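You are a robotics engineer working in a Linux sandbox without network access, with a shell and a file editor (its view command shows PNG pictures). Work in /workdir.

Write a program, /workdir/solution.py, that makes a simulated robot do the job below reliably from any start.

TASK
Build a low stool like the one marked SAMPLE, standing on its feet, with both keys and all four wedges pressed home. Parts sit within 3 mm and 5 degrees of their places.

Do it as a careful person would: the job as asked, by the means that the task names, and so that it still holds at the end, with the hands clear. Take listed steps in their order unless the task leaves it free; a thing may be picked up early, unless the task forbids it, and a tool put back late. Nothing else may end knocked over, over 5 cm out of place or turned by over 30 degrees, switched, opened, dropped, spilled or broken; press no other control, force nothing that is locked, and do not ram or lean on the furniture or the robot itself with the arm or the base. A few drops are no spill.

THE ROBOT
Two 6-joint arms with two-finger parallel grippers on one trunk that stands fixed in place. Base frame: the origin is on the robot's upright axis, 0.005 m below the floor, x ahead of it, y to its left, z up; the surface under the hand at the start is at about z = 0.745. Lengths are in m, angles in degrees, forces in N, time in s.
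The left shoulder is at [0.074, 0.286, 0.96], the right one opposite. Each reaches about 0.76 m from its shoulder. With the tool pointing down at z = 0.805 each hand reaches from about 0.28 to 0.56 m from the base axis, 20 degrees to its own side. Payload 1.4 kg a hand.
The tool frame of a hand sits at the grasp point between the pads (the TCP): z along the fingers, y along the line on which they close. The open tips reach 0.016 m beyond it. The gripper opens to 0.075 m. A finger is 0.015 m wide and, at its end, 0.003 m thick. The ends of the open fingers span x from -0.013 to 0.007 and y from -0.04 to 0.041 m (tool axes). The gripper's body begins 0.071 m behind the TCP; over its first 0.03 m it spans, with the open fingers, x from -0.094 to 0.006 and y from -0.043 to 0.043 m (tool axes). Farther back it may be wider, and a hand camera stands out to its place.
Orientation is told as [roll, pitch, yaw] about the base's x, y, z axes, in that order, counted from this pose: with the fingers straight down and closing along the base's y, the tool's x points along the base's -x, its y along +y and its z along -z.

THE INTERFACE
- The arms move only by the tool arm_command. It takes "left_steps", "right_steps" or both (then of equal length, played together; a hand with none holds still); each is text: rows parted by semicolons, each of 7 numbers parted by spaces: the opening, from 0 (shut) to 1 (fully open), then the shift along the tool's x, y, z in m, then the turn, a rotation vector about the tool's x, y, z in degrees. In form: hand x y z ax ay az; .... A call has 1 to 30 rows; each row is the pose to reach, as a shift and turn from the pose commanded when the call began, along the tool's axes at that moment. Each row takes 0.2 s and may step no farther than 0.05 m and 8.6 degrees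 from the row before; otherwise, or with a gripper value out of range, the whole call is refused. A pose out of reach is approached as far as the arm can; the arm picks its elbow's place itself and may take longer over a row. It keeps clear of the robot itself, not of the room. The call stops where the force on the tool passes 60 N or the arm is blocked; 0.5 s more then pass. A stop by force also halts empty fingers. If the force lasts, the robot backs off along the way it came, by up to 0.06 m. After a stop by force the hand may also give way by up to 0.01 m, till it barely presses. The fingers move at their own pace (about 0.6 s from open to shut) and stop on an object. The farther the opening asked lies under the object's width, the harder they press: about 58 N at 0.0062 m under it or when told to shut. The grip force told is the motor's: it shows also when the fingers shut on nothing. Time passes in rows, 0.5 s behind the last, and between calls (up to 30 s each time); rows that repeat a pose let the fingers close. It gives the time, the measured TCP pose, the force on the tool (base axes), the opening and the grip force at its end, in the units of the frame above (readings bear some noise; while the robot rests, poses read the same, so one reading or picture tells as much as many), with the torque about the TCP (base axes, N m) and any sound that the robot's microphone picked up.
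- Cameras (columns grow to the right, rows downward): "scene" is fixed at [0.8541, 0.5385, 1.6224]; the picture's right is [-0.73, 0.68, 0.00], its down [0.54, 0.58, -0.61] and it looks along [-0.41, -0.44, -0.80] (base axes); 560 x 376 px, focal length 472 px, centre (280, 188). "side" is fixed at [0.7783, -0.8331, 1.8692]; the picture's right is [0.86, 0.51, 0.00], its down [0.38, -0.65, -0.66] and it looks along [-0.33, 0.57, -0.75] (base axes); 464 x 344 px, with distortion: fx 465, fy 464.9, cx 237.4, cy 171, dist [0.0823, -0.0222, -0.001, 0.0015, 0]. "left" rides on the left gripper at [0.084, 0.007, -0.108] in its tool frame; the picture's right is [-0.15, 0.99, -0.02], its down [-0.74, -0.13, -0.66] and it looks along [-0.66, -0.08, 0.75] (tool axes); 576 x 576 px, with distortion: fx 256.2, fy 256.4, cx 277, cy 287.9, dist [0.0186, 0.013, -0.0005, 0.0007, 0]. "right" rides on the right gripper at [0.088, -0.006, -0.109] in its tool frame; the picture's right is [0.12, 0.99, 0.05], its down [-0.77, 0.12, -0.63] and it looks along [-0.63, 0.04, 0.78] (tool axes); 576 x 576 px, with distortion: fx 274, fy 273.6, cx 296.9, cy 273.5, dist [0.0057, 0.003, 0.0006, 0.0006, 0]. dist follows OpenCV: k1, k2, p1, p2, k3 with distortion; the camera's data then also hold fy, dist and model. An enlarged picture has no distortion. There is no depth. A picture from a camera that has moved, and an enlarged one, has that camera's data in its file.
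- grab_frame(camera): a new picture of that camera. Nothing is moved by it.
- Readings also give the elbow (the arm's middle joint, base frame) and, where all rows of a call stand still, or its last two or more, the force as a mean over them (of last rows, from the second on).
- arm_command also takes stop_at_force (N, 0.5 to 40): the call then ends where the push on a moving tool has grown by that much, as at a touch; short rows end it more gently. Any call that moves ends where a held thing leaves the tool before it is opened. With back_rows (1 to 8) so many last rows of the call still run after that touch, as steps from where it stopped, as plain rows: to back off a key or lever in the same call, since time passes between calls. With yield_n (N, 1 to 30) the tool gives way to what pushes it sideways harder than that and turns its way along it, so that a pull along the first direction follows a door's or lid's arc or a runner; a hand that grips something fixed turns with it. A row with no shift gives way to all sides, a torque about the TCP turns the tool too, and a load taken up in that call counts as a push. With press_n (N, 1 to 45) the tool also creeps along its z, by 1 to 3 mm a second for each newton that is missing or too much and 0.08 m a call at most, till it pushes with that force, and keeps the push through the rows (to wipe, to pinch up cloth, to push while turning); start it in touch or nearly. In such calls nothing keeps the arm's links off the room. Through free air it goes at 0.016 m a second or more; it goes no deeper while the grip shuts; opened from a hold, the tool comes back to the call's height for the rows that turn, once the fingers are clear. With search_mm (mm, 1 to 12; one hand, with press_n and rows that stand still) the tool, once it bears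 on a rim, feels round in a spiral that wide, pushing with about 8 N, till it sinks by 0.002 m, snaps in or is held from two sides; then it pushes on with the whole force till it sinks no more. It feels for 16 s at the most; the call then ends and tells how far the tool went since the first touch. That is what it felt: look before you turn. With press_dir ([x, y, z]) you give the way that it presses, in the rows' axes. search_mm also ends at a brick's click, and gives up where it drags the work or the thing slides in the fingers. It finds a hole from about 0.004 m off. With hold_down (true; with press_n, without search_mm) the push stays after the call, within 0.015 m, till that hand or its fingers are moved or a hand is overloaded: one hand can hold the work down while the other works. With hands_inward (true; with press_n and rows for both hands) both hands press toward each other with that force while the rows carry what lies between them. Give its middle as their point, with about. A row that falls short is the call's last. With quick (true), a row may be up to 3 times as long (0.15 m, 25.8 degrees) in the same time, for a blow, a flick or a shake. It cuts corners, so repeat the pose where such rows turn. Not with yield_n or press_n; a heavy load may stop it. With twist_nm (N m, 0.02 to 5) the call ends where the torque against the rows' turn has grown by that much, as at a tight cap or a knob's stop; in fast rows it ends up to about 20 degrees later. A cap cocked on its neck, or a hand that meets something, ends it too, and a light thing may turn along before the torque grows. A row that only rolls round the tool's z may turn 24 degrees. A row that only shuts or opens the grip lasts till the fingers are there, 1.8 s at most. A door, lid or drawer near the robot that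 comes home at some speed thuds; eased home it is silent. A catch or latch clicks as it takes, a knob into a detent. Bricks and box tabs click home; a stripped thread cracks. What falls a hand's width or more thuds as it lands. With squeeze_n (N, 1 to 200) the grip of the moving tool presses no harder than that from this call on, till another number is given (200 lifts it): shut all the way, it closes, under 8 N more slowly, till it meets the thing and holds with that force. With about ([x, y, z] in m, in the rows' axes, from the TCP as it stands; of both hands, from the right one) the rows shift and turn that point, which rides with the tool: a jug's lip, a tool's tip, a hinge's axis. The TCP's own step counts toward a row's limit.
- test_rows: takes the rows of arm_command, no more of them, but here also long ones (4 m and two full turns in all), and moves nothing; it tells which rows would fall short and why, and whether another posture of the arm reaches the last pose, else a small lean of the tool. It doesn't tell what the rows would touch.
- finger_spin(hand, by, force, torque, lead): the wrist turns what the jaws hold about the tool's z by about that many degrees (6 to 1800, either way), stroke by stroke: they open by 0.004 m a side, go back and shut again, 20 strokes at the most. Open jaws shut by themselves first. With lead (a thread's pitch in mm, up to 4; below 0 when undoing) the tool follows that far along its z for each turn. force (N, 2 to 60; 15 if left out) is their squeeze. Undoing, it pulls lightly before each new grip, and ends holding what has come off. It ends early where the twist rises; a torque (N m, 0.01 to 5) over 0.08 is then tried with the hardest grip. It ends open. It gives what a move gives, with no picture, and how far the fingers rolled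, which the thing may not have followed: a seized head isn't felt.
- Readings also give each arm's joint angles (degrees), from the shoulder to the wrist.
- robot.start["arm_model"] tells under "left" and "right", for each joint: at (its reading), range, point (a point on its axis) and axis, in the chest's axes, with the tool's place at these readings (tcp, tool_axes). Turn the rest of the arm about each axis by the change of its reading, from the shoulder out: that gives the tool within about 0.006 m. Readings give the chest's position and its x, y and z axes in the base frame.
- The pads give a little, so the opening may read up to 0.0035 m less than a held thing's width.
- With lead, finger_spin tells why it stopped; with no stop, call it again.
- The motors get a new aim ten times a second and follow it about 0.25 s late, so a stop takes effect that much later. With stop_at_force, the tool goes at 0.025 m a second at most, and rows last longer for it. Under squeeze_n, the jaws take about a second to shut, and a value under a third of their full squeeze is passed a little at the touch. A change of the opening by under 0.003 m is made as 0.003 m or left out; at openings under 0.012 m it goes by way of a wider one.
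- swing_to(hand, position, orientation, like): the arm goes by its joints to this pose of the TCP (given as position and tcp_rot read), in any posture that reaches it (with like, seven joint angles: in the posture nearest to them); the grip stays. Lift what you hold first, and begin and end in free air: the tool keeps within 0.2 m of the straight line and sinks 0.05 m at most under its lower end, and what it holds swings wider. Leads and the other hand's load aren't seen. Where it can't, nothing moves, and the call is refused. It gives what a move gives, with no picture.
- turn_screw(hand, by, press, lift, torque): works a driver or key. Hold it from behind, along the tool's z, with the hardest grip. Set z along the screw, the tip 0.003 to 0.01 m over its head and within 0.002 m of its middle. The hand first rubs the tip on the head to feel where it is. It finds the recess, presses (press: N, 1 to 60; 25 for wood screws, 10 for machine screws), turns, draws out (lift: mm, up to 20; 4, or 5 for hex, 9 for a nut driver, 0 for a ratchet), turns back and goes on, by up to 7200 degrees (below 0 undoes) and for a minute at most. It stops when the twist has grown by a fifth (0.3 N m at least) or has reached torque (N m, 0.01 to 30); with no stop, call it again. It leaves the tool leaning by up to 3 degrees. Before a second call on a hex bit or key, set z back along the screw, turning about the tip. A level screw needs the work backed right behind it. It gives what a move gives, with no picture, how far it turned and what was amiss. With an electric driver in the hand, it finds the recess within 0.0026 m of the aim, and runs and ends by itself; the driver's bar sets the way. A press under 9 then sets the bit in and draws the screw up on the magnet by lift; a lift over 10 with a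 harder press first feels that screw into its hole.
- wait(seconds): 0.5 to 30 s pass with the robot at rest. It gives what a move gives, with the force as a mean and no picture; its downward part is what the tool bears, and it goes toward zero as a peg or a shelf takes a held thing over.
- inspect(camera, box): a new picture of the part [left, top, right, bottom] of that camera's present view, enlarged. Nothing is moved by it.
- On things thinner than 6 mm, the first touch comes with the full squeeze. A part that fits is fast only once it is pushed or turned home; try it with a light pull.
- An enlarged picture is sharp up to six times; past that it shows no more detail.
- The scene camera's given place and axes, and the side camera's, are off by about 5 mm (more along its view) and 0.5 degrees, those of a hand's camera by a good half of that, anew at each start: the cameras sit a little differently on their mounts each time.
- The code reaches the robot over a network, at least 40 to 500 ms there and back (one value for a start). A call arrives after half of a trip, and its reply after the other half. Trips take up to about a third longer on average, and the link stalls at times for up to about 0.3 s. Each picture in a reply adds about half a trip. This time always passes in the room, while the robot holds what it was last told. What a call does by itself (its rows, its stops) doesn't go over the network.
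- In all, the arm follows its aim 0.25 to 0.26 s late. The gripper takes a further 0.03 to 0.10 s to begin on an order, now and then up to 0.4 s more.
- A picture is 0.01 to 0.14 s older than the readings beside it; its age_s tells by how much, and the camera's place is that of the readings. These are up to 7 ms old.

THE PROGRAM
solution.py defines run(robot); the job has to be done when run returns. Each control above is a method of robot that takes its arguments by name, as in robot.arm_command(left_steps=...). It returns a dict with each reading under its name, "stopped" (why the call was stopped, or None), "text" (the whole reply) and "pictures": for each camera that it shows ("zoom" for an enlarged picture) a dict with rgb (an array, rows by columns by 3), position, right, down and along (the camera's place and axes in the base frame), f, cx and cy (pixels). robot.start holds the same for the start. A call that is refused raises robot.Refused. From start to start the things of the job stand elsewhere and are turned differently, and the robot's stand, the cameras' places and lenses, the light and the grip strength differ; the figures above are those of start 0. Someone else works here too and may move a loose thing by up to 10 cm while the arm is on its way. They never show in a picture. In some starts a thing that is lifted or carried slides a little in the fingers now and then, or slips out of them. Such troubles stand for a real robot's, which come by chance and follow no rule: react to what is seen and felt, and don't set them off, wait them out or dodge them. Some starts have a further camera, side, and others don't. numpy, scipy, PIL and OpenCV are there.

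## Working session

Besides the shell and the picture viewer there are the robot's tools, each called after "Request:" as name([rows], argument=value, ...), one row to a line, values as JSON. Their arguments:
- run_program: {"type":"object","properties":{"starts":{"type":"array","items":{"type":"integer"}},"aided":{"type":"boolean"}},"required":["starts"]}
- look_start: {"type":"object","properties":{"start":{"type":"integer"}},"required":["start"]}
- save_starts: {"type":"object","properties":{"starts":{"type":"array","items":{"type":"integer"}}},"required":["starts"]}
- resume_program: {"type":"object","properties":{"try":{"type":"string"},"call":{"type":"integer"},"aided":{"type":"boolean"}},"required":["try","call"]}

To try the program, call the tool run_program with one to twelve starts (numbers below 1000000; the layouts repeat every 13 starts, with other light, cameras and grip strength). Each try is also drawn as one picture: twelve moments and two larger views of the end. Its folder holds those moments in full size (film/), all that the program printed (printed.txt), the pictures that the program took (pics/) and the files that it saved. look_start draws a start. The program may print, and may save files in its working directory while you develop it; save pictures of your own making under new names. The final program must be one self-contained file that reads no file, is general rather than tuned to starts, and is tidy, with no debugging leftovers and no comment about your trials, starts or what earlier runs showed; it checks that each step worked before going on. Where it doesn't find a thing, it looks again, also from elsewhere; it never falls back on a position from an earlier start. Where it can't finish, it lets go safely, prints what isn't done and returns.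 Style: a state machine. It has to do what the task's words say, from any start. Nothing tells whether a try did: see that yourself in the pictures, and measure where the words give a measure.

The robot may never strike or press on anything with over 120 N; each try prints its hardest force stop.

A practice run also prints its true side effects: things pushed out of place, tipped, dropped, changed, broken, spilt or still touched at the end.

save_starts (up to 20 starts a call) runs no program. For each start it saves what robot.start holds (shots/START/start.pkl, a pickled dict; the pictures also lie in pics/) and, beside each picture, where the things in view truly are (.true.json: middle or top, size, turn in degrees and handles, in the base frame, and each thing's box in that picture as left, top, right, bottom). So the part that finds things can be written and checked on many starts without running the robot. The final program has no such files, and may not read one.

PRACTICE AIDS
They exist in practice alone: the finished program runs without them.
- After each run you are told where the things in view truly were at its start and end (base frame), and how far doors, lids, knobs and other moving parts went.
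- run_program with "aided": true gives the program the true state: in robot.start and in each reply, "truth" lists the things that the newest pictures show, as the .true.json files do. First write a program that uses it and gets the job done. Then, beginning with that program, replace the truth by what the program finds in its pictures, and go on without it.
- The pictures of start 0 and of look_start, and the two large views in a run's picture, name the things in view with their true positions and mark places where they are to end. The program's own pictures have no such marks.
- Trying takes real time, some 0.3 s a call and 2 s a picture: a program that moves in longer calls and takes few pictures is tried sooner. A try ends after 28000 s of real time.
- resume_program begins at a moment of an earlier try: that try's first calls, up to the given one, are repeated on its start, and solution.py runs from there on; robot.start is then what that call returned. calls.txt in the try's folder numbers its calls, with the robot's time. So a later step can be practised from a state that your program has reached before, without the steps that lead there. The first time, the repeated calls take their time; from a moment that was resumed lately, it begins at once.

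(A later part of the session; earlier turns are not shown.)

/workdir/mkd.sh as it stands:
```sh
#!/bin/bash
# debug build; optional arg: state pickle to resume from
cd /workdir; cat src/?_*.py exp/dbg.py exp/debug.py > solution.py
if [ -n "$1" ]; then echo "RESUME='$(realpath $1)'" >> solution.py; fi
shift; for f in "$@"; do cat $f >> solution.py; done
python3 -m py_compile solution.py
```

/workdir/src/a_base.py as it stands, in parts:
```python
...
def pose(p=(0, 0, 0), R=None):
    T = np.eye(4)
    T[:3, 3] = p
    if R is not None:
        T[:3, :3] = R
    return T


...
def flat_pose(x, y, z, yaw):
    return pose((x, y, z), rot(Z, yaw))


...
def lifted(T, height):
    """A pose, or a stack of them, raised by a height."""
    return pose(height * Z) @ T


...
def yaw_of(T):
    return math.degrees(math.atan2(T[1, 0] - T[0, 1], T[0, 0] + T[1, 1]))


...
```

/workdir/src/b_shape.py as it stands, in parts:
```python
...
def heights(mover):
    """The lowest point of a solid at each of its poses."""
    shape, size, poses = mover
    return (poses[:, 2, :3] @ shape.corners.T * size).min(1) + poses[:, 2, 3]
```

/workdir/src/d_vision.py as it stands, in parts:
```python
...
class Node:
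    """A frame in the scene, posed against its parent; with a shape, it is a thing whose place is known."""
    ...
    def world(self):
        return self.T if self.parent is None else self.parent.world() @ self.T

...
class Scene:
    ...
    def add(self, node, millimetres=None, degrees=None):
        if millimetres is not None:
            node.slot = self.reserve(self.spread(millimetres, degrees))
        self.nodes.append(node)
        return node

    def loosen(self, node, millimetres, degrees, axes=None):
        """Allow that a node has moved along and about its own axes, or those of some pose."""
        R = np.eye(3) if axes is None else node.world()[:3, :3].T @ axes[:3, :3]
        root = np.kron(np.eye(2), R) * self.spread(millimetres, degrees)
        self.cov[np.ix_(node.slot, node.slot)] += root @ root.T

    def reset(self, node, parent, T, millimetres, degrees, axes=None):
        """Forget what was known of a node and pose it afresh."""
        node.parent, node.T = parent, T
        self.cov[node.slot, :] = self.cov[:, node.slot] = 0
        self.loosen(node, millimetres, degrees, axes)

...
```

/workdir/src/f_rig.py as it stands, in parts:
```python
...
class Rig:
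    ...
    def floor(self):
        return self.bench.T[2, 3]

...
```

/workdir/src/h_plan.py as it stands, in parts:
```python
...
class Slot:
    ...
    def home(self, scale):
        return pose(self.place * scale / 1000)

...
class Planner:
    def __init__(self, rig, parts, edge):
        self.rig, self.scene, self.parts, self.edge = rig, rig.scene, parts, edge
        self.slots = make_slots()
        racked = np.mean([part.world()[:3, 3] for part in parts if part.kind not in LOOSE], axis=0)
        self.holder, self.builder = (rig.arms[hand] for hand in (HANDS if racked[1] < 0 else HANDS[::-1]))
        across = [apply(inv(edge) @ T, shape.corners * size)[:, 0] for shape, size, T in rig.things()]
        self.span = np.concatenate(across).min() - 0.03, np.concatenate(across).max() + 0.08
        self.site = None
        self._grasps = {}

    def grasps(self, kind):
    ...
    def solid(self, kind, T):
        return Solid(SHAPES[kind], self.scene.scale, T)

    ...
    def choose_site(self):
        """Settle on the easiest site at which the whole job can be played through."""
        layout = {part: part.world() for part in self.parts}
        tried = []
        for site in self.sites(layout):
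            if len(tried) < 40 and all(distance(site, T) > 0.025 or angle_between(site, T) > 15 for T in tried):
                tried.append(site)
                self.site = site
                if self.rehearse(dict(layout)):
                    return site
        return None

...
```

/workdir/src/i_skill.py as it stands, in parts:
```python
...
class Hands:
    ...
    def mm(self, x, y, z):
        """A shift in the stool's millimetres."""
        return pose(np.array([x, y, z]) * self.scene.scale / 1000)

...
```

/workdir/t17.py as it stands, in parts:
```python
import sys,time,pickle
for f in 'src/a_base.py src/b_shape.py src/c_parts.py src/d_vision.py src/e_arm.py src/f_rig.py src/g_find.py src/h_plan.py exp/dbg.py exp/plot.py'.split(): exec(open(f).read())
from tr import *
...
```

```bash
cd /workdir && cat src/i_skill.py src/j_job.py
```

```text
# ----------------------------------------------------------------------------
# Handling parts
# ----------------------------------------------------------------------------

WORLD = np.eye(4)
HOVER = 0.045


class Hands:
    """Taking, carrying and releasing parts, with a look before and after each."""

    def __init__(self, rig):
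        self.rig, self.scene = rig, rig.scene

    def mm(self, x, y, z):
        """A shift in the stool's millimetres."""
        return pose(np.array([x, y, z]) * self.scene.scale / 1000)

    def middle(self, node):
        return apply(node.world(), node.shape.middle * self.scene.scale)

    # -- looking -------------------------------------------------------------

    def unsettle(self, node, millimetres):
        """Allow that a thing has slid in the fingers, or on what it stands on."""
        holder = next((arm for arm in self.rig.arms.values() if arm.load is node), None)
        if holder:
            self.scene.loosen(node, millimetres * np.array([1, 0.05, 1]), millimetres * np.array([0.1, 1.4, 0.1]), holder.tool.T)
        else:
            self.scene.loosen(node, millimetres * np.array([1, 1, 0]), millimetres * np.array([0, 0, 0.5]), WORLD)

    def watch(self, arms, subjects=(), point=None, span=0.15):
        """Look with some hands, and with the fixed cameras round a point; the subjects must show where expected."""
        rig = self.rig
        views = [rig.picture(arm.hand) for arm in arms]
        if point is not None:
            views += [rig.picture(name, point, span) for name in rig.fixed_cameras if rig.sees(name, point, span)]
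        for widening in (0, 9):
            if widening:
                for node in doubtful:
                    self.unsettle(node, widening)
            report = rig.fit(views)
            if DEBUG: DEBUG.looked(self, views, report, subjects)
            doubtful = [node for node in subjects if node in report and report[node][0] < 0.6 and report[node][1] > 5]
            if not doubtful:
                return report
        raise Setback("the %s isn't where it should be" % doubtful[0].kind)

    # -- moving --------------------------------------------------------------

    def rest(self, arm):
        """Put an empty hand up and aside, looking down on the bench."""
        T = tool_pose((0.27, 0.36 if arm.hand == "left" else -0.36, 1.02), 0, 15)
        if distance(arm.tool.T, T) > 0.04:
            self.rig.travel(arm, T)

    def make_room(self, arm):
        for other in self.rig.arms.values():
            if other is not arm and other.load is None:
                self.rest(other)

    @staticmethod
    def tool_for(arm, T):
        """The tool's pose that gives its load a pose."""
        return T @ inv(arm.load.T)

    def bring(self, arm, *poses, step=0.012):
        self.rig.glide(arm, *[self.tool_for(arm, T) for T in poses], step=step)

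    def carry(self, arm, T, subjects=(), point=None):
        """Take a load through free air to a pose, and see how it sits in the fingers there."""
        self.rig.travel(arm, self.tool_for(arm, T))
        self.unsettle(arm.load, 2.5)
        self.watch([arm], [arm.load, *subjects], point)

    def line_up(self, arm, goal, subjects=(), point=None, tolerance=0.0012, helpers=()):
        """Bring a load to a pose in free air, as closely as looking again allows; the goal is a function."""
        self.bring(arm, goal())
        self.unsettle(arm.load, 0.6)
        self.watch([arm, *helpers], [arm.load, *subjects], point)
        self.rig.settle(arm, self.tool_for(arm, goal()), tolerance)

    # -- taking and releasing ------------------------------------------------

    def take(self, part, plan):
        """Come down on a part and shut the fingers on it."""
        rig, arm = self.rig, plan.arm

        def target(height):
            return lifted(part.world() @ plan.flip @ plan.grasp, height)

        self.make_room(arm)
        arm.grip = plan.opening / FULL_OPENING
        rig.travel(arm, target(HOVER))
        if part.parent is rig.bench:
            self.unsettle(part, 5)
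        if part not in self.watch([arm], [part]):
            raise Setback("the %s is out of sight" % part.kind)
        rig.glide(arm, target(0.014))
        self.watch([arm], [part])
        arm.trim(0.5)
        rig.glide(arm, target(0), step=0.006)
        rig.settle(arm, target(0), 0.002, 3)
        rig.set_grip(arm, 0, 5)
        if abs(arm.width + 0.0007 - plan.width) > 0.0025:
            rig.set_grip(arm, plan.opening)
            raise Setback("the fingers didn't shut squarely on the %s" % part.kind)
        self.attach(arm, part, inv(arm.tool.T) @ part.world() @ plan.flip, plan.width)

    def attach(self, arm, part, T, width):
        """The pads square and centre the part that they hold."""
        axis = np.abs(T[1, :3]).argmax()
        R = turned(np.cross(T[:3, axis] * np.sign(T[1, axis]), Y)) @ T[:3, :3]
        pinched = apply(inv(T), PAD) * (1 - np.eye(3)[axis])
        self.scene.reset(part, arm.tool, pose(PAD - R @ pinched, R), (2, 0.5, 2), (0.4, 2.5, 0.4), arm.tool.T)
        arm.load, arm.gripped = part, width
        arm.locate(arm.q)

    def fetch(self, part, plan):
        """Take a part and lift it clear."""
        self.take(part, plan)
        self.rig.glide(plan.arm, lifted(plan.arm.tool.T, HOVER))
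        plan.arm.trim(0.7)
        self.watch([plan.arm], [part])

    def release(self, arm, parent, T, millimetres, degrees, slack=0.014):
        """Open the fingers; the part is then expected at a pose against a new parent."""
        part = arm.load
        self.rig.set_grip(arm, arm.gripped + slack)
        arm.load = None
        self.scene.reset(part, parent, T, millimetres, degrees)
        arm.locate(arm.q)

    def withdraw(self, arm, height=HOVER):
        self.rig.glide(arm, lifted(arm.tool.T, height))
        arm.trim(0.7)

    def put_down(self, arm, T):
        """Set a load on the bench and let go."""
        rig, part = self.rig, arm.load
        level = pose(T[:3, 3] - rig.floor() * Z, T[:3, :3])
        self.carry(arm, lifted(rig.bench.T @ level, 0.04))
        self.bring(arm, lifted(rig.bench.T @ level, 0.006))
        rig.settle(arm, self.tool_for(arm, lifted(rig.bench.T @ level, 0.006)), 0.002, 3)
        self.bring(arm, lifted(rig.bench.T @ level, -0.002), step=0.004)
        self.release(arm, rig.bench, level, 0.01, 0.01)
        self.unsettle(part, 3)
        self.withdraw(arm)
        self.watch([arm], [part])


# ----------------------------------------------------------------------------
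# The job
# ----------------------------------------------------------------------------

RIM = 36  # how many millimetres above its place a key's tip meets the stretcher


class Job:
    """A state machine: each state is a method that returns the next one."""

    def __init__(self, robot):
        self.rig = Rig(robot)
        self.scene = self.rig.scene
        self.finder = Finder(self.rig)
        self.hands = Hands(self.rig)
        self.parts = self.finder.parts
        self.stool = self.scene.add(Node("stool", self.rig.bench, np.eye(4)), 1, 1)
        self.planner = None

    def run(self, state):
        while state:
            if DEBUG: DEBUG.state(self, state)
            state = state()

    # -- taking stock --------------------------------------------------------

    def survey(self):
        rig, finder = self.rig, self.finder
        for arm in rig.arms.values():
            self.hands.rest(arm)
        views = [rig.picture(name) for name in (*rig.fixed_cameras, *HANDS)]
        groups = [[finder.sample], [finder.end_rack], [finder.key_rack], self.parts[:len(LOOSE)]]
        for view in views[:len(rig.fixed_cameras)]:
            for group in groups:
                finder.find(group, view)
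        report = rig.fit(views)
        if DEBUG: DEBUG.looked(self.hands, views, report, [])
        for view in views:
            for group in groups:
                finder.find(group, view)
        self.planner = Planner(rig, self.parts, finder.near_edge(views[:len(rig.fixed_cameras)]))
        return self.choose_site

    def choose_site(self):
        if self.planner.choose_site() is None:
            raise Setback("no site")
        return self.clear_site

    def layout(self):
        return {part: part.world() for part in self.parts}

    def offset(self, part, T):
        """Where a part is against a pose, in that pose's axes."""
        return (inv(T) @ part.world())[:3, 3]

    # -- feet ----------------------------------------------------------------

    def clear_site(self):
        """Move one part off the site or one foot onto it."""
        planner, slots = self.planner, self.planner.slots
        placed = {slot.part: slot for slot in slots[:2] if slot.part}
        if len(placed) == 2 and not planner.unready(self.layout()):
            return self.stand_first_end
        move = planner.next_move(self.layout(), placed)
        if move is None:
            raise Setback("the site can't be cleared")
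        part, slot, plan = move
        if DEBUG: DEBUG.plan(part, plan)
        self.hands.fetch(part, plan)
        self.hands.put_down(plan.arm, plan.way[-1])
        if slot and distance(part.world(), plan.way[-1]) < 0.008:
            slot.part = part
        return self.clear_site

    # -- the frame -----------------------------------------------------------

    def fetch_for(self, slot, way, wary=()):
        """Fetch a part that can go along a way into a slot; return the arm that has it."""
        planner = self.planner
        used = [other.part for other in planner.slots]
        for part in planner.supply(slot.kind, [part for part in self.parts if part not in used]):
            plan = planner.choose(slot.kind, part.world(), way, planner.arms_for(slot.kind), self.rig.things([part]), wary)
            if plan:
                if DEBUG: DEBUG.plan(part, plan)
                self.hands.fetch(part, plan)
                return plan.arm
        raise Setback("no %s can be brought to its place" % slot.kind)

    def set_end(self, slot, foot, wary=()):
        """Lower an end into a foot and keep hold of it."""
        hands, scale = self.hands, self.scene.scale

        def home(height=0):
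            return foot.world() @ hands.mm(0, 0, 24 + height)

        arm = self.fetch_for(slot, home() @ inv(slot.home(scale)) @ slot.way(scale), wary)
        end, mouth = arm.load, home()[:3, 3]
        hands.carry(arm, home(38), [foot])
        for _ in range(3):
            hands.line_up(arm, lambda: home(22), [foot], mouth)
            hands.bring(arm, home(10), step=0.003)
            if self.offset(end, home())[2] < 0.0135:
                hands.bring(arm, home(1.5), step=0.005)
                hands.unsettle(foot, 1)
                hands.watch([arm], [end, foot])
                if self.offset(end, home())[2] < 0.006:
                    return arm
        raise Setback("the end doesn't go into its foot")

    def stand_first_end(self):
        hands, slots = self.hands, self.planner.slots
        foot = slots[0].part
        arm = self.set_end(slots[2], foot)
        end = arm.load
        hands.bring(arm, foot.world() @ hands.mm(0, 0, 23), step=0.003)
        hands.release(arm, foot, hands.mm(0, 0, 24), (0.3, 0.3, 0.1), (0.2, 1.2, 0.3))
        hands.unsettle(foot, 1.5)
        hands.withdraw(arm)
        hands.watch([arm], [end])
        slots[2].part = end
        return self.hold_first_end

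    def upright(self, slot, x=0.0, height=0.0):
        """A slot's pose at the site, shifted along the stool and upward."""
        site = self.planner.site
        return flat_pose(*site[:2, 3], self.rig.floor(), yaw_of(site)) @ slot.home(self.scene.scale) @ self.hands.mm(x, 0, height)

    def follow(self, foot, end):
        """A foot goes where its end goes."""
        self.scene.reset(foot, self.rig.bench, flat_pose(*end.world()[:2, 3], 0, yaw_of(end.world())), (1, 1, 0.01), (0.01, 0.01, 1))

    def hold_first_end(self):
        """The holder takes the first end and draws it out, with its foot, to make room for the second."""
        hands, planner = self.hands, self.planner
        foot, end = planner.slots[0].part, planner.slots[2].part
        plan = planner.hold(end.world(), self.rig.things([end]))
        if plan is None:
            raise Setback("the first end can't be held")
        if DEBUG: DEBUG.plan(end, plan)
        hands.take(end, plan)
        hands.bring(plan.arm, self.upright(planner.slots[2], 0, 2), self.upright(planner.slots[2], -SPARE, 2), step=0.008)
        self.follow(foot, end)
        hands.watch([plan.arm], [end], hands.middle(end), 0.22)
        return self.fit_stretcher

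    def fit_stretcher(self):
        hands, planner, scale = self.hands, self.planner, self.scene.scale
        slot, end, holder = planner.slots[3], planner.slots[2].part, planner.holder

        def home(out=0, height=0):
            return end.world() @ hands.mm(95 + out, 0, 32 + height)

        arm = self.fetch_for(slot, np.array([home(SPARE + 6, 10), home()]), self.rig.partner(planner.builder))
        stretcher, mouth = arm.load, (end.world() @ hands.mm(10, 0, 54))[:3, 3]
        hands.carry(arm, home(SPARE + 10, 10))
        hands.watch([holder], [end], mouth, 0.2)
        for _ in range(3):
            hands.line_up(arm, lambda: home(62), [end], mouth, helpers=[holder])
            hands.bring(arm, home(42), step=0.003)
            hands.watch([arm, holder], [stretcher, end])
            if DEBUG: print('   stretcher',self.offset(stretcher, home())*1000,arm.force,holder.force)
            if self.offset(stretcher, home())[0] < 0.048 * scale:
                break
        else:
            raise Setback("the stretcher doesn't go into the first end")
        for _ in range(4):
            hands.bring(arm, home(-3), step=0.004)
            hands.watch([arm, holder], [stretcher, end])
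            if DEBUG: print('   stretcher',self.offset(stretcher, home())*1000,arm.force,holder.force)
            if self.offset(stretcher, home())[0] < 0.002:
                break
        else:
            raise Setback("the stretcher doesn't go home in the first end")
        self.rig.relax(arm)
        sagging = hands.mm(0, 0, 54) @ pose(R=rot(Y, 2)) @ hands.mm(95, 0, -22)
        hands.release(arm, end, sagging, (1, 1.5, 2), (0.5, 1.3, 1.2))
        hands.withdraw(arm, 0.06)
        hands.unsettle(end, 1)
        hands.watch([arm, holder], [stretcher], hands.middle(stretcher), 0.3)
        slot.part = stretcher
        return self.fit_second_end

    def fit_second_end(self):
        """Stand the second end in its foot, slide it over the stretcher's tip and push the frame together."""
        rig, hands, planner, scale = self.rig, self.hands, self.planner, self.scene.scale
        slots, holder = planner.slots, planner.holder
        first, stretcher = slots[2].part, slots[3].part

        def level(x):
            """The holder's pose that undoes the stretcher's sag."""
            return self.upright(slots[3], x, 2) @ inv(first.T @ stretcher.T)

        def home(out):
            T = stretcher.world()
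            x, y, _ = (T @ hands.mm(95, 0, 0))[:3, 3]
            return flat_pose(x, y, 0, yaw_of(T)) @ hands.mm(out, 0, 0) @ pose((T @ hands.mm(141, 0, -31.5))[2, 3] * Z)

        rig.glide(holder, level(-SPARE), step=0.004)
        arm = self.set_end(slots[4], slots[1].part, rig.partner(planner.builder))
        second, tip = arm.load, (stretcher.world() @ hands.mm(141, 0, 22))[:3, 3]
        for _ in range(4):
            hands.watch([arm, holder], [stretcher, second], tip)
            error = (stretcher.world() @ hands.mm(141, 0, 0))[2, 3] - self.upright(slots[3], 0, 2)[2, 3]
            if DEBUG: print('   tip error',error*1000)
            if abs(error) < 0.0015:
                break
            rig.glide(holder, lifted(holder.tool.T, -error), step=0.004)
        for _ in range(3):
            hands.line_up(arm, lambda: home(61), [stretcher], tip)
            hands.bring(arm, home(40), step=0.003)
            self.follow(slots[1].part, second)
            hands.watch([arm, holder], [stretcher, second])
            if DEBUG: print('   second',self.offset(second, home(0))*1000,arm.force,holder.force)
            if self.offset(second, home(0))[0] < 0.047 * scale:
                break
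        else:
            raise Setback("the second end doesn't go over the stretcher")
        rig.glide_both({holder: hands.tool_for(holder, self.upright(slots[2], 5, 1.5)),
                        arm: hands.tool_for(arm, self.upright(slots[4], -5, 1.5))}, 0.004)
        if DEBUG: print('   closed',arm.force,holder.force)
        rig.glide_both({holder: hands.tool_for(holder, self.upright(slots[2], 2, -1)),
                        arm: hands.tool_for(arm, self.upright(slots[4], -2, -1))}, 0.002)
        slots[4].part = second
        site = planner.site
        self.scene.reset(self.stool, rig.bench, flat_pose(*site[:2, 3], 0, yaw_of(site)), (4, 4, 0.01), (0.01, 0.01, 2))
        for slot, hand in ((slots[2], holder), (slots[4], arm)):
            hands.release(hand, self.stool, slot.home(scale), (2, 0.4, 0.1), (0.2, 1.2, 0.8))
        for slot in slots[:2]:
            self.scene.reset(slot.part, self.stool, slot.home(scale), (2, 0.6, 0.01), (0.01, 0.01, 1))
        self.scene.reset(stretcher, self.stool, slots[3].home(scale), (0.01, 0.01, 0.3), (0.5, 0.2, 0.01))
        rig.glide_both({hand: lifted(hand.tool.T, HOVER) for hand in (holder, arm)}, 0.012)
        hands.watch([arm, holder], [first, second, stretcher], hands.middle(stretcher), 0.35)
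        if DEBUG: print('   gaps',self.offset(first, self.home(slots[2]))*1000,self.offset(second, self.home(slots[4]))*1000)
        return None

    def home(self, slot):
        return self.stool.world() @ slot.home(self.scene.scale)


def run(robot):
    job = Job(robot)
    job.run(job.survey)
```

```bash
cd /workdir && cat src/g_find.py exp/dbg.py exp/debug.py
```

```text
# ----------------------------------------------------------------------------
# Finding things
# ----------------------------------------------------------------------------

# Where the racks hold their parts, in millimetres from the rack's middle on the bench.
RACKED = {"end rack": [("end", (x, 0, 22)) for x in (-40, 40)],
          "key rack": [("key", (x, 27.5, 4)) for x in (-25, 35)] + [("wedge", (x, -27.5, 8)) for x in (-72, -24, 24, 72)]}
KEY_RACK_PLACE = (15.5, -164, 0)
LOOSE = ("board", "board", "stretcher", "foot", "foot")
# The ways in which a part may lie, upright first.
RESTS = {"foot": [np.eye(3), rot(Y, 90), rot(Y, 180)], "board": [np.eye(3)], "stretcher": [np.eye(3), rot(X, 90)],
         "end": [rot(Y, 90)], "key": [rot(X, 90), rot(Y, 93.6)], "wedge": [rot(X, 94.7)]}
WORK_AREA = np.array([(0.15, -0.8), (1.15, 0.9)])
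ON_BENCH = (8, 8, 0.01), (0.01, 0.01, 4)

Outline = collections.namedtuple("Outline", "T inner ring")


def scattered(points, count):
    """Some of the points, as far apart as they come."""
    chosen, gaps = [0], np.full(len(points), np.inf)
    while len(chosen) < min(count, len(points)):
        gaps = np.minimum(gaps, np.linalg.norm(points - points[chosen[-1]], axis=1))
        chosen.append(int(gaps.argmax()))
    return points[chosen]


def make_outline(shape, scale, rest):
    """How a shape lies over the origin, with points within it and pairs of points of which one is seen beside it."""
    corners = shape.corners @ rest.T * scale
    low, high = corners.min(0), corners.max(0)
    T = pose(-np.r_[(low + high)[:2] / 2, low[2]], rest)
    points = np.random.default_rng(0).uniform(shape.low, shape.high, (6000, 3))
    inner = apply(T, scattered(points[shape.gap(points) < -min(0.003, shape.radius / 20)], 60) * scale)
    x, y = (high - low)[:2] / 2 + min(0.008, shape.radius / 5)
    border = np.vstack([np.linspace(a, b, 40) for a, b in itertools.pairwise([(x, y), (-x, y), (-x, -y), (x, -y), (x, y)])])
    ring = scattered(border, 32)
    return Outline(T, inner, np.array([np.column_stack([ring, np.full(len(ring), z)]) for z in (0, (high - low)[2])]))


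class Finder:
    """Finds things by their outline in wood colour, then tests each find by its edges."""

    def __init__(self, rig):
        self.rig, self.scene = rig, rig.scene
        self.sample = self._add("sample", rig.bench)
        self.end_rack, self.key_rack = (self._add(kind, rig.bench) for kind in RACKED)
        self.parts = [self._add(kind, rig.bench) for kind in LOOSE]
        for rack in (self.end_rack, self.key_rack):
            self.parts += [self._add(kind, rack, place) for kind, place in RACKED[rack.kind]]

    def _add(self, kind, parent, place=(0, 0, 0)):
        T = pose(np.array(place) * self.scene.scale / 1000)
        return self.scene.add(Node(kind, parent, T, None, "rack" if kind in RACKED else "wood"), (1.5, 1.5, 0.5), 1)

    def show(self, root, present):
        for node in self.scene.family(root):
            node.shape = SHAPES[node.kind] if present else None

    def guesses(self, node, view, timber, area, upright):
        """First poses for a thing on the bench, as (score, pose)."""
        scale = self.scene.scale
        if node is self.key_rack:
            beside = pose(np.array(KEY_RACK_PLACE) * scale / 1000)
            return [(1.0, self.end_rack.T @ flip @ beside) for flip in (np.eye(4), HALF_TURN) if self.end_rack.shape]
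        shape = SHAPES["racked ends" if node is self.end_rack else node.kind]
        rests = [np.eye(3)] if upright else RESTS[node.kind]
        return [guess for rest in rests for guess in self.sweep(view, timber, make_outline(shape, scale, rest), area,
                                                               180 if upright or node.kind in LOOSE else 360)]

    def trial(self, view, node, T):
        """How well a thing fits a view from a first pose on, and the scene's poses with it."""
        scene = self.scene
        before, cov = scene.snapshot(), scene.cov.copy()
        scene.reset(node, self.rig.bench, T, *ON_BENCH, np.eye(4))
        self.show(node, True)
        report = scene.fit([view])
        shares, weights = np.array([report.get(member, (0, 0)) for member in scene.family(node)]).T
        after = scene.snapshot()
        self.show(node, False)
        scene.restore(before)
        scene.cov = cov
        return shares @ np.sqrt(weights) / (np.sqrt(weights).sum() + 1), after

    def find(self, nodes, view, area=WORK_AREA, upright=True):
        """Look for things in a view, the best fit first, and pose those that are found."""
        while True:
            missing = {node.kind: node for node in nodes if node.shape is None}
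            timber = self.timber(view)
            guesses = [(*guess, node) for node in missing.values() for guess in self.guesses(node, view, timber, area, upright)]
            best = (0.5, None, None)
            for _, T, node in sorted(guesses, key=lambda guess: -guess[0])[:6]:
                best = max(best, (*self.trial(view, node, T), node), key=lambda option: option[0])
                if DEBUG>1: print('   ',node.kind,round(_,2),T[:2,3].round(3),round(yaw_of(T)),'best',round(best[0],2))
                if best[0] > 0.7:
                    break
            _, poses, node = best
            if node is None:
                return
            self.scene.restore(poses)
            self.scene.reset(node, self.rig.bench, node.T, (4, 4, 0.01), (0.01, 0.01, 2), np.eye(4))
            self.show(node, True)

    def near_edge(self, views):
        """The bench's edge toward the robot, as a pose on it whose y axis points inward. The racks stand square to it."""
        frame = self.key_rack.world() @ pose(SHAPES["key rack"].low * self.scene.scale * Y)
        along, inward = np.meshgrid(np.arange(-0.8, 0.1, 0.01), np.arange(0, -0.13, -0.002))
        points = apply(frame, np.dstack([along, inward, 0 * along]))
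        steps = []
        for view in views:
            pixels = view.project(apply(inv(view.camera.world()), points))
            free = view.inside(pixels, 8) & (self.scene.cast(view, pixels.reshape(-1, 2))[1] < 0).reshape(along.shape)
            colour = cv2.blur(lookup(view.colour, pixels), (1, 5))[:, free.all(0)] if free.all(0).any() else None
            if colour is not None:
                steps.append(np.linalg.norm(colour[6:] - colour[:-6], axis=2) / (colour[3:-3, :, 0] + 30))
        if not steps:
            return frame
        profile = np.minimum(np.hstack(steps), 0.3).mean(1)
        if DEBUG>1: print((profile*100).round().astype(int))
        first = np.flatnonzero(profile > 0.85 * profile.max())[0]
        return frame @ pose(inward[first + 3, 0] * Y) if profile.max() > 1.5 * np.median(profile) else frame

    def timber(self, view):
        """A picture that is 1 on wood, -1 off it and 0 where a known thing is in the way."""
        known = np.zeros(view.rgb.shape[:2], np.uint8)
        back = inv(view.camera.world())
        for node in self.scene.nodes:
            for piece in node.shape.pieces if node.shape else ():
                points = apply(back @ node.world(), piece * self.scene.size_of(node))
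                if points[:, 2].min() > 0.02:
                    cv2.fillConvexPoly(known, cv2.convexHull(view.project(points).round().astype(np.int32)), 1)
        known = cv2.dilate(known, np.ones((3, 3), np.uint8)) | (view.rgb.max(2) == 0)
        bench = view.project(apply(back, self._grid(WORK_AREA, 0.01)))
        column, row = bench[view.inside(bench)].astype(int).T
        levels = view.wood[row, column][known[row, column] == 0]
        level = np.percentile(levels, 35) if len(levels) else np.inf
        result = np.clip((cv2.GaussianBlur(view.wood, (0, 0), 1.0) - level - 0.42) / 0.2, -1, 1) * (1 - known)
        result[[0, -1], :] = result[:, [0, -1]] = 0
        return result.astype(np.float32)

    def _grid(self, area, step):
        x, y = np.meshgrid(*(np.arange(low, high, step) for low, high in area.T))
        return np.column_stack([x.ravel(), y.ravel(), np.full(x.size, self.rig.floor())])

    def sweep(self, view, timber, outline, area, turn):
        """The likeliest poses on the bench for an outline, as (score, pose)."""
        back = inv(view.camera.world()).astype(np.float32)

        def shade(spots, points):
            local = apply(back, spots).astype(np.float32)[:, None] + (points @ back[:3, :3].T).astype(np.float32)
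            return lookup(timber, view.project(local))

        def rate(spots, yaw):
            R = rot(Z, yaw)
            inner = shade(spots, outline.inner @ R.T)
            ring = np.minimum(*(shade(spots, level @ R.T) for level in outline.ring))
            return sum(values.sum(1) / (np.abs(values).sum(1) + 0.25 * values.shape[1]) for values in (inner, -ring)) / 1.6

        step = np.clip(np.ptp(outline.inner[:, :2], axis=0).min() / 3, 0.004, 0.012)
        spots = self._grid(area, step)
        core = outline.inner[np.argsort(np.linalg.norm(outline.inner[:, :2], axis=1))[:30:4]]
        spots = spots[shade(spots, core).max(1) > 0.5]
        if not len(spots):
            return []
        yaws = np.arange(0, turn, np.clip(np.degrees(1.3 * step / np.abs(outline.inner[:, :2]).max()), 4, 12))
        scores = np.array([rate(spots, yaw) for yaw in yaws])
        found = []
        while len(found) < 3 and scores.max() > 0.3:
            turn_index, spot = np.unravel_index(scores.argmax(), scores.shape)
            found.append((scores.max(), flat_pose(*spots[spot] - self.rig.floor() * Z, yaws[turn_index]) @ outline.T))
            near = np.linalg.norm(spots - spots[spot], axis=1) < 3.5 * step
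            scores[np.ix_(np.abs(wrap(yaws - yaws[turn_index], turn)) < 20, near)] = -1
        return found
def overlay(scene,view,k=1.5):
    im=cv2.resize(view.rgb,None,fx=k,fy=k,interpolation=cv2.INTER_CUBIC)
    im=(255*(im/255.)**0.8).astype(np.uint8)
    m=scene.marks(view,3.0)
    if len(m):
        o,s=scene.match(view,m,3.0)
        for p,a,b in zip(m.pixel,o,s):
            c=(0,255,0) if abs(a)<1.0 and b>0.2 else (0,120,255) if b<=0.2 else (255,0,255)
            x,y=np.round((p+0.5)*k-0.5).astype(int); im[y,x]=c; im[y,min(x+1,im.shape[1]-1)]=c
    return im
def show(ims,out='m.png',cols=2):
    from PIL import Image
    w=max(i.shape[1] for i in ims);rows=[ims[i:i+cols] for i in range(0,len(ims),cols)]
    W=np.zeros((sum(max(i.shape[0] for i in r) for r in rows),w*min(cols,len(ims)),3),np.uint8);y=0
    for r in rows:
        for j,i in enumerate(r): W[y:y+i.shape[0],j*w:j*w+i.shape[1]]=i
        y+=max(i.shape[0] for i in r)
    Image.fromarray(W).save(out)
def rep(r): return ' '.join('%s:%.2f/%d'%(n.kind,a,b) for n,(a,b) in r.items())


import pickle,time,copy
np.set_printoptions(precision=1,suppress=True,linewidth=190)
KIND={'stool foot':'foot','stool end':'end','stool stretcher':'stretcher','seat board':'board','tusk key':'key','tenon wedge':'wedge'}
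class Spy:
    def __init__(s,robot): s._r=robot; s.start=robot.start; s.Refused=robot.Refused; s.truth=robot.start.get('truth'); s.n=0; s.t=0
    def __getattr__(s,k):
        if k.startswith('__'): raise AttributeError(k)
        def f(**kw):
            r=getattr(s._r,k)(**kw); s.n+=1
            if r.get('truth'): s.truth=r['truth']
            for l in r['text'].split('\n'):
                if not l.startswith(('time','left_','right_','chest','left joints','right joints','truth')) and 'left_position' in r and l.strip(): print('   >> [%d]'%s.n,l[:200])
            return r
        return f
class Debug:
    n=0; t0=time.time()
    def __gt__(s,o): return False
    def looked(s,hands,views,report,subjects):
        sc=hands.scene; robot=hands.rig.robot; out=[]
        for n in subjects:
            t='%s %.2f/%d'%(n.kind,*report.get(n,(0,0)))
            if robot.truth and n.shape:
                c=apply(n.world(),n.shape.middle*sc.scale); ts=[x for x in robot.truth if KIND.get(x['name'])==n.kind]
                if ts:
                    x=min(ts,key=lambda x:np.linalg.norm(x['centre']-c)); t+=' e%s z%s t%s'%((c-x['centre'])*1000,np.round(1000*(x['foot_top_z'][0]-s.z0),1),x.get('tilt'))
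            out.append(t)
        print('  look %d [%d]'%(s.n,robot.n),' | '.join(out),'  low:',rep({n:v for n,v in report.items() if v[0]<0.55 and v[1]>5 and n not in subjects}))
        show([overlay(sc,v,1) for v in views],'look%03d.jpg'%s.n,min(3,len(views))); s.n+=1
    def plan(s,part,p):
        print(' PLAN',part.kind,p.arm.hand,'at',apply(p.grasp,PAD)*1000,'close','xyz'[np.abs(p.grasp[:3,1]).argmax()],'tilt',round(math.degrees(math.asin(np.clip(-p.grasp[2,0],-1,1)))),'to',p.way[-1][:3,3]*1000,round(yaw_of(p.way[-1])))
    def state(s,job,state):
        robot=job.rig.robot
        print('STATE',state.__name__,'call',robot.n,'real %.0f'%(time.time()-s.t0),'scale %.3f floor %.1f'%(job.scene.scale,job.rig.floor()*1000))
        dump(job,state.__name__,'state_%03d.pkl'%robot.n)
def dump(job,name,path):
    class P(pickle.Pickler):
        def persistent_id(s,o):
            if isinstance(o,Spy): return ('robot',)
            for k,v in SHAPES.items():
                if o is v: return ('shape',k)
            if isinstance(o,type) and globals().get(o.__name__) is o and o.__module__==Job.__module__: return ('class',o.__name__)
        def reducer_override(s,o):
            if type(o).__module__==Job.__module__ and not isinstance(o,type):
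                if isinstance(o,tuple): return type(o),tuple(o)
                return object.__new__,(type(o),),o.__dict__
            return NotImplemented
    r=job.rig.robot
    start={k:v for k,v in r.start.items()}
    with open(path,'wb') as f: P(f).dump((job,name,r.n,Debug.n if 0 else DEBUG.n,DEBUG.z0,start))
def load(path,robot):
    class U(pickle.Unpickler):
        def persistent_load(s,p): return robot if p[0]=='robot' else SHAPES[p[1]] if p[0]=='shape' else globals()[p[1]]
    job,name,robot.n,DEBUG.n,DEBUG.z0,robot.start=U(open(path,'rb')).load()
    return job,getattr(job,name)
DEBUG=Debug()
RESUME=None
_run=run
def run(robot):
    robot=Spy(robot); DEBUG.z0=robot.truth[0]['foot_top_z'][0] if robot.truth else 0.74
    if robot.truth and not RESUME: DEBUG.z0=[t for t in robot.truth if t['name']=='seat board'][0]['foot_top_z'][0]; print('true floor',DEBUG.z0,'scale',[t for t in robot.truth if t['name']=='seat board'][0]['size'][0]/.28)
    if RESUME:
        job,state=load(RESUME,robot); job.run(state)
    else: _run(robot)
```

```bash
cd /workdir && ls runs runs/020* runs/020/* | head -80; cat runs/020*/*/printed.txt 2>/dev/null | head -120; cat runs/020*/printed.txt | head -120
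```

```text
runs:
002_start0
004_start0
005_start0
006_start0
007_start0
008_start0
009_start0
009_start1
010_start0
011_start0
012_start0
013_start0
014_start0
015_start0
015_start11
016_start0
016_start11
017_start0
018_start0
019_start1
020_start0

runs/020_start0:
calls.txt
film.png
look000.jpg
look001.jpg
look002.jpg
look003.jpg
look004.jpg
look005.jpg
look006.jpg
look007.jpg
look008.jpg
look009.jpg
look010.jpg
look011.jpg
look012.jpg
look013.jpg
look014.jpg
look015.jpg
look016.jpg
look017.jpg
look018.jpg
look019.jpg
look020.jpg
look021.jpg
printed.txt
solution.py
state_000.pkl
state_006.pkl
state_022.pkl
state_041.pkl
state_058.pkl
true floor 0.745 scale 0.9892857142857143
STATE survey call 0 real 0 scale 0.960 floor 740.0
  look 0 [6]    low: 
STATE choose_site call 6 real 12 scale 0.988 floor 745.8
sites 1424 [13.2 13.4 13.5 13.6 13.7]
  move board right aside [0.5 0.2] 40 tilt 40 at [-74.1   0.   10.6]
  move foot left slot [0.4 0. ] -90 tilt 8 at [0.  0.  9.2]
  move foot left slot [ 0.4 -0.2] -90 tilt 40 at [  0.  -19.8  10.6]
STATE clear_site call 6 real 21 scale 0.988 floor 745.8
 PLAN board right at [-74.1   0.   10.6] close y tilt 40 to [480.3 254.6 745.8] 40
  look 1 [8] board 0.98/115 e[-1.3 -8.7  0. ] z0.0 t0   low: 
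  look 2 [10] board 0.94/113 e[-1.6 -8.6  0.3] z0.0 t0   low: 
  look 3 [14] board 0.92/91 e[-1.2 -7.3 -0.5] z40.0 t1   low: 
  look 4 [16] board 0.93/95 e[  7.4 -10.    0.8] z33.0 t2   low: board:0.07/85 foot:0.08/105 foot:0.00/70
  look 5 [22] board 0.93/115 e[ 1.7 -6.9 -3.6] z0.0 t0   low: 
STATE clear_site call 22 real 51 scale 0.986 floor 741.1
 PLAN foot left at [0.  0.  9.2] close x tilt 8 to [365.    3.7 745.8] -90
  look 6 [25] foot 0.88/133 e[ 0.5 -4.9 -3.8] z0.0 t0   low: 
  look 7 [27] foot 0.94/151 e[ 0.3 -5.  -3.5] z0.0 t0   low: 
  look 8 [34] foot 0.96/138 e[-1.2 -4.3 -3. ] z36.0 t1   low: 
  look 9 [36] foot 0.91/140 e[-0.1 -3.3 -1.8] z41.0 t1   low: 
  look 10 [41] foot 0.74/129 e[-1.6 -3.2  1.9] z0.0 t0   low: 
STATE clear_site call 41 real 77 scale 0.986 floor 742.7
 PLAN foot left at [  0.  -19.7  10.6] close x tilt 40 to [ 365.  -183.7  745.8] -90
  look 11 [43] foot 0.93/114 e[-3.4 -3.5 -0.8] z0.0 t0   low: foot:0.25/40
  look 12 [45] foot 0.97/107 e[-3.5 -3.6 -0.9] z0.0 t0   low: foot:0.36/32
  look 13 [50] foot 0.95/82 e[-3.7 -3.1 -1.7] z42.0 t0   low: foot:0.20/43
  look 14 [52] foot 0.99/84 e[-2.4 -1.1  1.9] z30.0 t3   low: stretcher:0.46/35 foot:0.54/53
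  look 15 [58] foot 0.88/117 e[-1.9 -2.3  0.4] z0.0 t0   low: foot:0.02/56
STATE clear_site call 58 real 104 scale 0.986 floor 744.1
STATE stand_first_end call 58 real 104 scale 0.986 floor 744.1
 PLAN end right at [ 0.   0.  88.7] close x tilt 16 to [363.6   6.  772.1] -91
  look 16 [61] end 0.95/113 e[-0.4 -1.2 -0.1] z4.0 t0   low: foot:0.48/25
  look 17 [63] end 0.87/129 e[-0.3 -1.   0.1] z4.0 t0   low: foot:0.15/9
  look 18 [67] end 0.89/121 e[-0.2 -0.3  0.1] z45.0 t1   low: 
  look 19 [69] end 0.86/92 e[-1.7 -3.   1.3] z42.0 t1 | foot 0.91/51 e[-2.6 -2.6  4.5] z0.0 t0   low: 
  look 20 [73] end 0.90/324 e[-1.4 -2.6  1.3] z31.0 t0 | foot 0.25/333 e[-2.6 -2.4  4.8] z0.0 t0   low: 
  look 21 [73] end 0.91/326 e[-1.4 -2.6  1.5] z31.0 t0 | foot 0.52/332 e[-0.1  0.4  4.9] z0.0 t0   low: 
Traceback (most recent call last):
  File "solution.py", line 2171, in run
    else: _run(robot)
          ~~~~^^^^^^^
  File "solution.py", line 2087, in run
    job.run(job.survey)
    ~~~~~~~^^^^^^^^^^^^
  File "solution.py", line 1868, in run
    state = state()
  File "solution.py", line 1958, in stand_first_end
    arm = self.set_end(slots[2], foot)
  File "solution.py", line 1945, in set_end
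    hands.line_up(arm, lambda: home(22), [foot], mouth)
    ~~~~~~~~~~~~~^^^^^^^^^^^^^^^^^^^^^^^^^^^^^^^^^^^^^^
  File "solution.py", line 1774, in line_up
    self.watch([arm, *helpers], [arm.load, *subjects], point)
    ~~~~~~~~~~^^^^^^^^^^^^^^^^^^^^^^^^^^^^^^^^^^^^^^^^^^^^^^^
  File "solution.py", line 1741, in watch
    raise Setback("the %s isn't where it should be" % doubtful[0].kind)
<run_path>.Setback: the foot isn't where it should bels: cannot access 'runs/020/*': No such file or directory
```

View /workdir/start0/pics/000_scene.png

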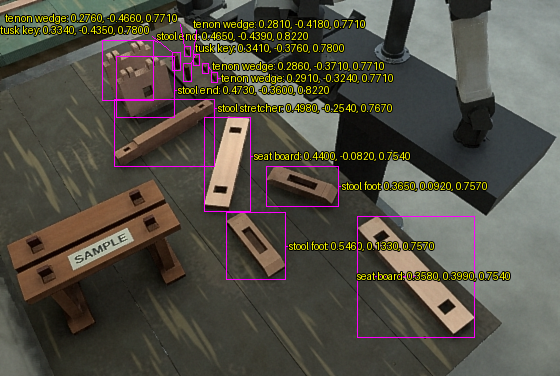

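```bash
cd /workdir && python3 - <<'EOF'
import re
p='src/h_plan.py'; s=open(p).read()
s=s.replace("""        self.site = None
        self._grasps = {}
""","""        self.stool = self.scene.add(Node("stool", rig.bench, np.eye(4)), 0, 0)
        self.holding = []
        self._grasps = {}

    @property
    def site(self):
        return self.stool.world()
""")
s=s.replace("""                self.site = site
""","""                self.stool.T = lifted(site, -self.rig.floor())
""")
open(p,'w').write(s)
p='src/i_skill.py'; s=open(p).read()
s=s.replace("""        level = pose(T[:3, 3] - rig.floor() * Z, T[:3, :3])
""","""        level = lifted(T, -heights(self.scene.solid(part, T[None]))[0])
""")
open(p,'w').write(s)
p='src/j_job.py'; s=open(p).read()
s=s.replace("""        self.stool = self.scene.add(Node("stool", self.rig.bench, np.eye(4)), 1, 1)
""","")
s=s.replace("""        site = self.planner.site
        return flat_pose(*site[:2, 3], self.rig.floor(), yaw_of(site)) @ slot.home(self.scene.scale) @ self.hands.mm(x, 0, height)
""","""        return self.home(slot) @ self.hands.mm(x, 0, height)
""")
s=s.replace("""        site = planner.site
        self.scene.reset(self.stool, rig.bench, flat_pose(*site[:2, 3], 0, yaw_of(site)), (4, 4, 0.01), (0.01, 0.01, 2))
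""","""        self.scene.loosen(planner.stool, (4, 4, 0), (0, 0, 2))
""")
s=s.replace("self.stool.world()","self.planner.site").replace("self.stool","planner.stool")
open(p,'w').write(s)
EOF
./mkd.sh
```

```text
(no output)
```

Request:
run_program(starts=[0,1], aided=true)

```text
start 0: the program crashed; ended at 123 s after 69 calls; force stops 0; side effects: none; picture: runs/021_start0/film.png
truly, at the start (base frame, m): stool stretcher middle [0.498, -0.254, 0.767], turned 179.0 degrees; stool end middle [0.473, -0.36, 0.822], turned -96.0 degrees; stool foot middle [0.365, 0.092, 0.757], turned -157.0 degrees; seat board middle [0.44, -0.082, 0.754], turned 40.0 degrees; tusk key middle [0.341, -0.376, 0.78], turned -96.0 degrees; stool end middle [0.465, -0.439, 0.822], turned -96.0 degrees; stool foot middle [0.546, 0.133, 0.757], turned 173.0 degrees; seat board middle [0.358, 0.399, 0.754], turned 81.0 degrees; tusk key middle [0.334, -0.435, 0.78], turned -96.0 degrees; tenon wedge middle [0.291, -0.324, 0.771], turned -96.0 degrees; tenon wedge middle [0.286, -0.371, 0.771], turned -96.0 degrees; tenon wedge middle [0.281, -0.418, 0.771], turned -96.0 degrees; tenon wedge middle [0.276, -0.466, 0.771], turned -96.0 degrees
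truly, at the end (base frame, m): stool stretcher middle [0.498, -0.254, 0.767], turned 179.0 degrees; stool end middle [0.475, -0.36, 0.822], turned -96.0 degrees; stool foot middle [0.365, 0.009, 0.757], turned -90.0 degrees; seat board middle [0.476, 0.262, 0.754], turned 41.0 degrees; tusk key middle [0.341, -0.376, 0.78], turned -96.0 degrees; stool end middle [0.465, -0.439, 0.822], turned -96.0 degrees; stool foot middle [0.368, -0.181, 0.757], turned -91.0 degrees; seat board middle [0.358, 0.399, 0.754], turned 81.0 degrees; tusk key middle [0.334, -0.435, 0.78], turned -96.0 degrees; tenon wedge middle [0.291, -0.324, 0.771], turned -96.0 degrees; tenon wedge middle [0.286, -0.371, 0.771], turned -96.0 degrees; tenon wedge middle [0.281, -0.418, 0.771], turned -96.0 degrees; tenon wedge middle [0.276, -0.466, 0.771], turned -96.0 degrees
 look 7 [29] foot 0.92/154 e[ 0.2 -4.2 -3.6] z0.0 t0   low: 
  look 8 [36] foot 0.96/144 e[-0.8 -3.2 -3.9] z36.0 t1   low: 
  look 9 [38] foot 0.92/145 e[-0.4 -2.7 -3.2] z36.0 t1   low: 
  look 10 [44] foot 0.84/130 e[-0.7 -3.2 -3.1] z0.0 t0   low: 
STATE clear_site call 44 real 67 scale 0.987 floor 742.1
 PLAN foot left at [  0.  -19.7  10.6] close x tilt 40 to [ 365.  -183.7  742.1] -90
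  look 11 [46] foot 0.97/114 e[-3.  -2.9 -1.8] z0.0 t0   low: 
  look 12 [48] foot 0.92/106 e[-3.  -2.9 -2.3] z0.0 t0   low: foot:0.37/32
  look 13 [52] foot 0.95/81 e[-3.1 -2.6 -1.4] z42.0 t0   low: 
  look 14 [54] foot 0.96/87 e[-0.9 -1.5 -1.4] z32.0 t1   low: 
  look 15 [61] foot 0.93/123 e[-0.6 -2.1 -2.5] z0.0 t0   low: 
STATE clear_site call 61 real 91 scale 0.986 floor 742.6
STATE stand_first_end call 61 real 91 scale 0.986 floor 742.6
 PLAN end right at [ 0.   0.  88.7] close x tilt 8 to [363.7   6.5 766.3] -90
  look 16 [64] end 0.94/107 e[-0.2 -1.1 -1.6] z4.0 t0   low: 
  look 17 [66] end 0.93/124 e[-0.1 -1.  -1.4] z4.0 t0   low: 
   >> [69] stopped in row 5 (right hand): the held thing left the tool; the commanded pose is now the measured one
Traceback (most recent call last):
  File "solution.py", line 2173, in run
    else: _run(robot)
          ~~~~^^^^^^^
  File "solution.py", line 2089, in run
    job.run(job.survey)
    ~~~~~~~^^^^^^^^^^^^
  File "solution.py", line 1872, in run
    state = state()
  File "solution.py", line 1962, in stand_first_end
    arm = self.set_end(slots[2], foot)
  File "solution.py", line 1945, in set_end
    arm = self.fetch_for(slot, home() @ inv(slot.home(scale)) @ slot.way(scale), wary)
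  File "solution.py", line 1934, in fetch_for
    self.hands.fetch(part, plan)
    ~~~~~~~~~~~~~~~~^^^^^^^^^^^^
  File "solution.py", line 1821, in fetch
    self.rig.glide(plan.arm, lifted(plan.arm.tool.T, HOVER))
    ~~~~~~~~~~~~~~^^^^^^^^^^^^^^^^^^^^^^^^^^^^^^^^^^^^^^^^^^
  File "solution.py", line 1089, in glide
    self.play({arm: self.line(arm, poses, step, force)}, 2)
    ~~~~~~~~~^^^^^^^^^^^^^^^^^^^^^^^^^^^^^^^^^^^^^^^^^^^^^^
  File "solution.py", line 1070, in play
    raise Setback(reply["stopped"])
<run_path>.Setback: stopped in row 5 (right hand): the held thing left the tool; the commanded pose is now the measured one

start 1: the program crashed; ended at 205 s after 140 calls; force stops 0; side effects: st end0 is still touched; picture: runs/021_start1/film.png
truly, at the start (base frame, m): stool stretcher middle [0.504, -0.264, 0.759], turned -7.0 degrees; stool end middle [0.541, -0.368, 0.812], turned -95.0 degrees; stool foot middle [0.591, -0.017, 0.75], turned 129.0 degrees; seat board middle [0.538, 0.144, 0.747], turned 3.0 degrees; tusk key middle [0.407, -0.385, 0.772], turned -95.0 degrees; stool end middle [0.534, -0.443, 0.812], turned -95.0 degrees; stool foot middle [0.631, 0.421, 0.75], turned 98.0 degrees; seat board middle [0.588, 0.245, 0.747], turned 165.0 degrees; tusk key middle [0.402, -0.441, 0.772], turned -95.0 degrees; tenon wedge middle [0.36, -0.336, 0.763], turned -95.0 degrees; tenon wedge middle [0.356, -0.381, 0.763], turned -95.0 degrees; tenon wedge middle [0.351, -0.426, 0.763], turned -95.0 degrees; tenon wedge middle [0.347, -0.471, 0.763], turned -95.0 degrees
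truly, at the end (base frame, m): stool stretcher middle [0.409, -0.069, 0.81], turned 91.0 degrees; stool end middle [0.408, 0.021, 0.814], turned -89.0 degrees; stool foot middle [0.407, 0.021, 0.75], turned 90.0 degrees; seat board middle [0.538, 0.144, 0.747], turned 3.0 degrees; tusk key middle [0.407, -0.385, 0.772], turned -95.0 degrees; stool end middle [0.534, -0.443, 0.812], turned -95.0 degrees; stool foot middle [0.415, -0.225, 0.75], turned 91.0 degrees; seat board middle [0.588, 0.245, 0.747], turned 165.0 degrees; tusk key middle [0.402, -0.441, 0.772], turned -95.0 degrees; tenon wedge middle [0.36, -0.336, 0.763], turned -95.0 degrees; tenon wedge middle [0.356, -0.381, 0.763], turned -95.0 degrees; tenon wedge middle [0.351, -0.426, 0.763], turned -95.0 degrees; tenon wedge middle [0.347, -0.471, 0.763], turned -95.0 degrees; sample stool middle [0.775, -0.018, 0.82], turned -133.0 degrees
 0.88/228 e[ 0.  -0.4  1. ] z7.0 t1   low: 
STATE fit_stretcher call 108 real 161 scale 0.941 floor 739.3
 PLAN stretcher right at [23.5  0.  18.8] close y tilt 32 to [406.5 -72.8 793.5] -90
  look 31 [110] stretcher 0.99/119 e[-7.9  0.3  1.2] z0.0 t0   low: 
  look 32 [112] stretcher 0.98/157 e[-7.9  0.3  1.1] z0.0 t0   low: 
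  look 33 [116] stretcher 0.91/145 e[-8.1 -0.7  1.8] z43.0 t0   low: 
  look 34 [118] stretcher 0.89/117 e[-2.4  0.2  1.2] z57.0 t2   low: 
  look 35 [120] end 0.88/144 e[-0.9 -0.3  1.1] z7.0 t1   low: 
  look 36 [124] stretcher 0.93/282 e[-2.9 -0.2  1.1] z53.0 t1 | end 0.89/159 e[-0.9 -0.3  1.3] z7.0 t1   low: 
  look 37 [128] stretcher 0.94/209 e[-1.6  0.6  0.8] z54.0 t1 | end 0.87/72 e[-0.5 -0.3  0.7] z6.0 t1   low: foot:0.26/94 foot:0.55/39
   stretcher [45.1  0.2  1.9] [-3.1 -1.5 -0.1] [ 2.8 -3.  -1.8]
  look 38 [131] stretcher 0.91/221 e[-1.6  0.3  0.7] z53.0 t1 | end 0.88/76 e[-0.7 -0.4  1.7] z6.0 t1   low: foot:0.28/101 foot:0.13/18
   stretcher [ 0.2 -0.1  0.3] [-3.9 -2.5  0.7] [ 3.7 -2.4 -2.2]
  look 39 [139] stretcher 0.91/340 e[-1.1 -0.5  1.2] z44.0 t3   low: foot:0.18/198 end rack:0.11/11
STATE fit_second_end call 139 real 226 scale 0.941 floor 739.4
 PLAN end right at [ 0.   0.  84.7] close x tilt 16 to [ 411.8 -224.8  762. ] -90
Traceback (most recent call last):
  File "solution.py", line 2173, in run
    else: _run(robot)
          ~~~~^^^^^^^
  File "solution.py", line 2089, in run
    job.run(job.survey)
    ~~~~~~~^^^^^^^^^^^^
  File "solution.py", line 1872, in run
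    state = state()
  File "solution.py", line 2047, in fit_second_end
    arm = self.set_end(slots[4], slots[1].part, rig.partner(planner.builder))
  File "solution.py", line 1945, in set_end
    arm = self.fetch_for(slot, home() @ inv(slot.home(scale)) @ slot.way(scale), wary)
  File "solution.py", line 1934, in fetch_for
    self.hands.fetch(part, plan)
    ~~~~~~~~~~~~~~~~^^^^^^^^^^^^
  File "solution.py", line 1820, in fetch
    self.take(part, plan)
    ~~~~~~~~~^^^^^^^^^^^^
  File "solution.py", line 1793, in take
    rig.travel(arm, target(HOVER))
    ~~~~~~~~~~^^^^^^^^^^^^^^^^^^^^
  File "solution.py", line 1077, in travel
    raise Setback("no free way for the %s arm" % arm.hand)
<run_path>.Setback: no free way for the right arm
```

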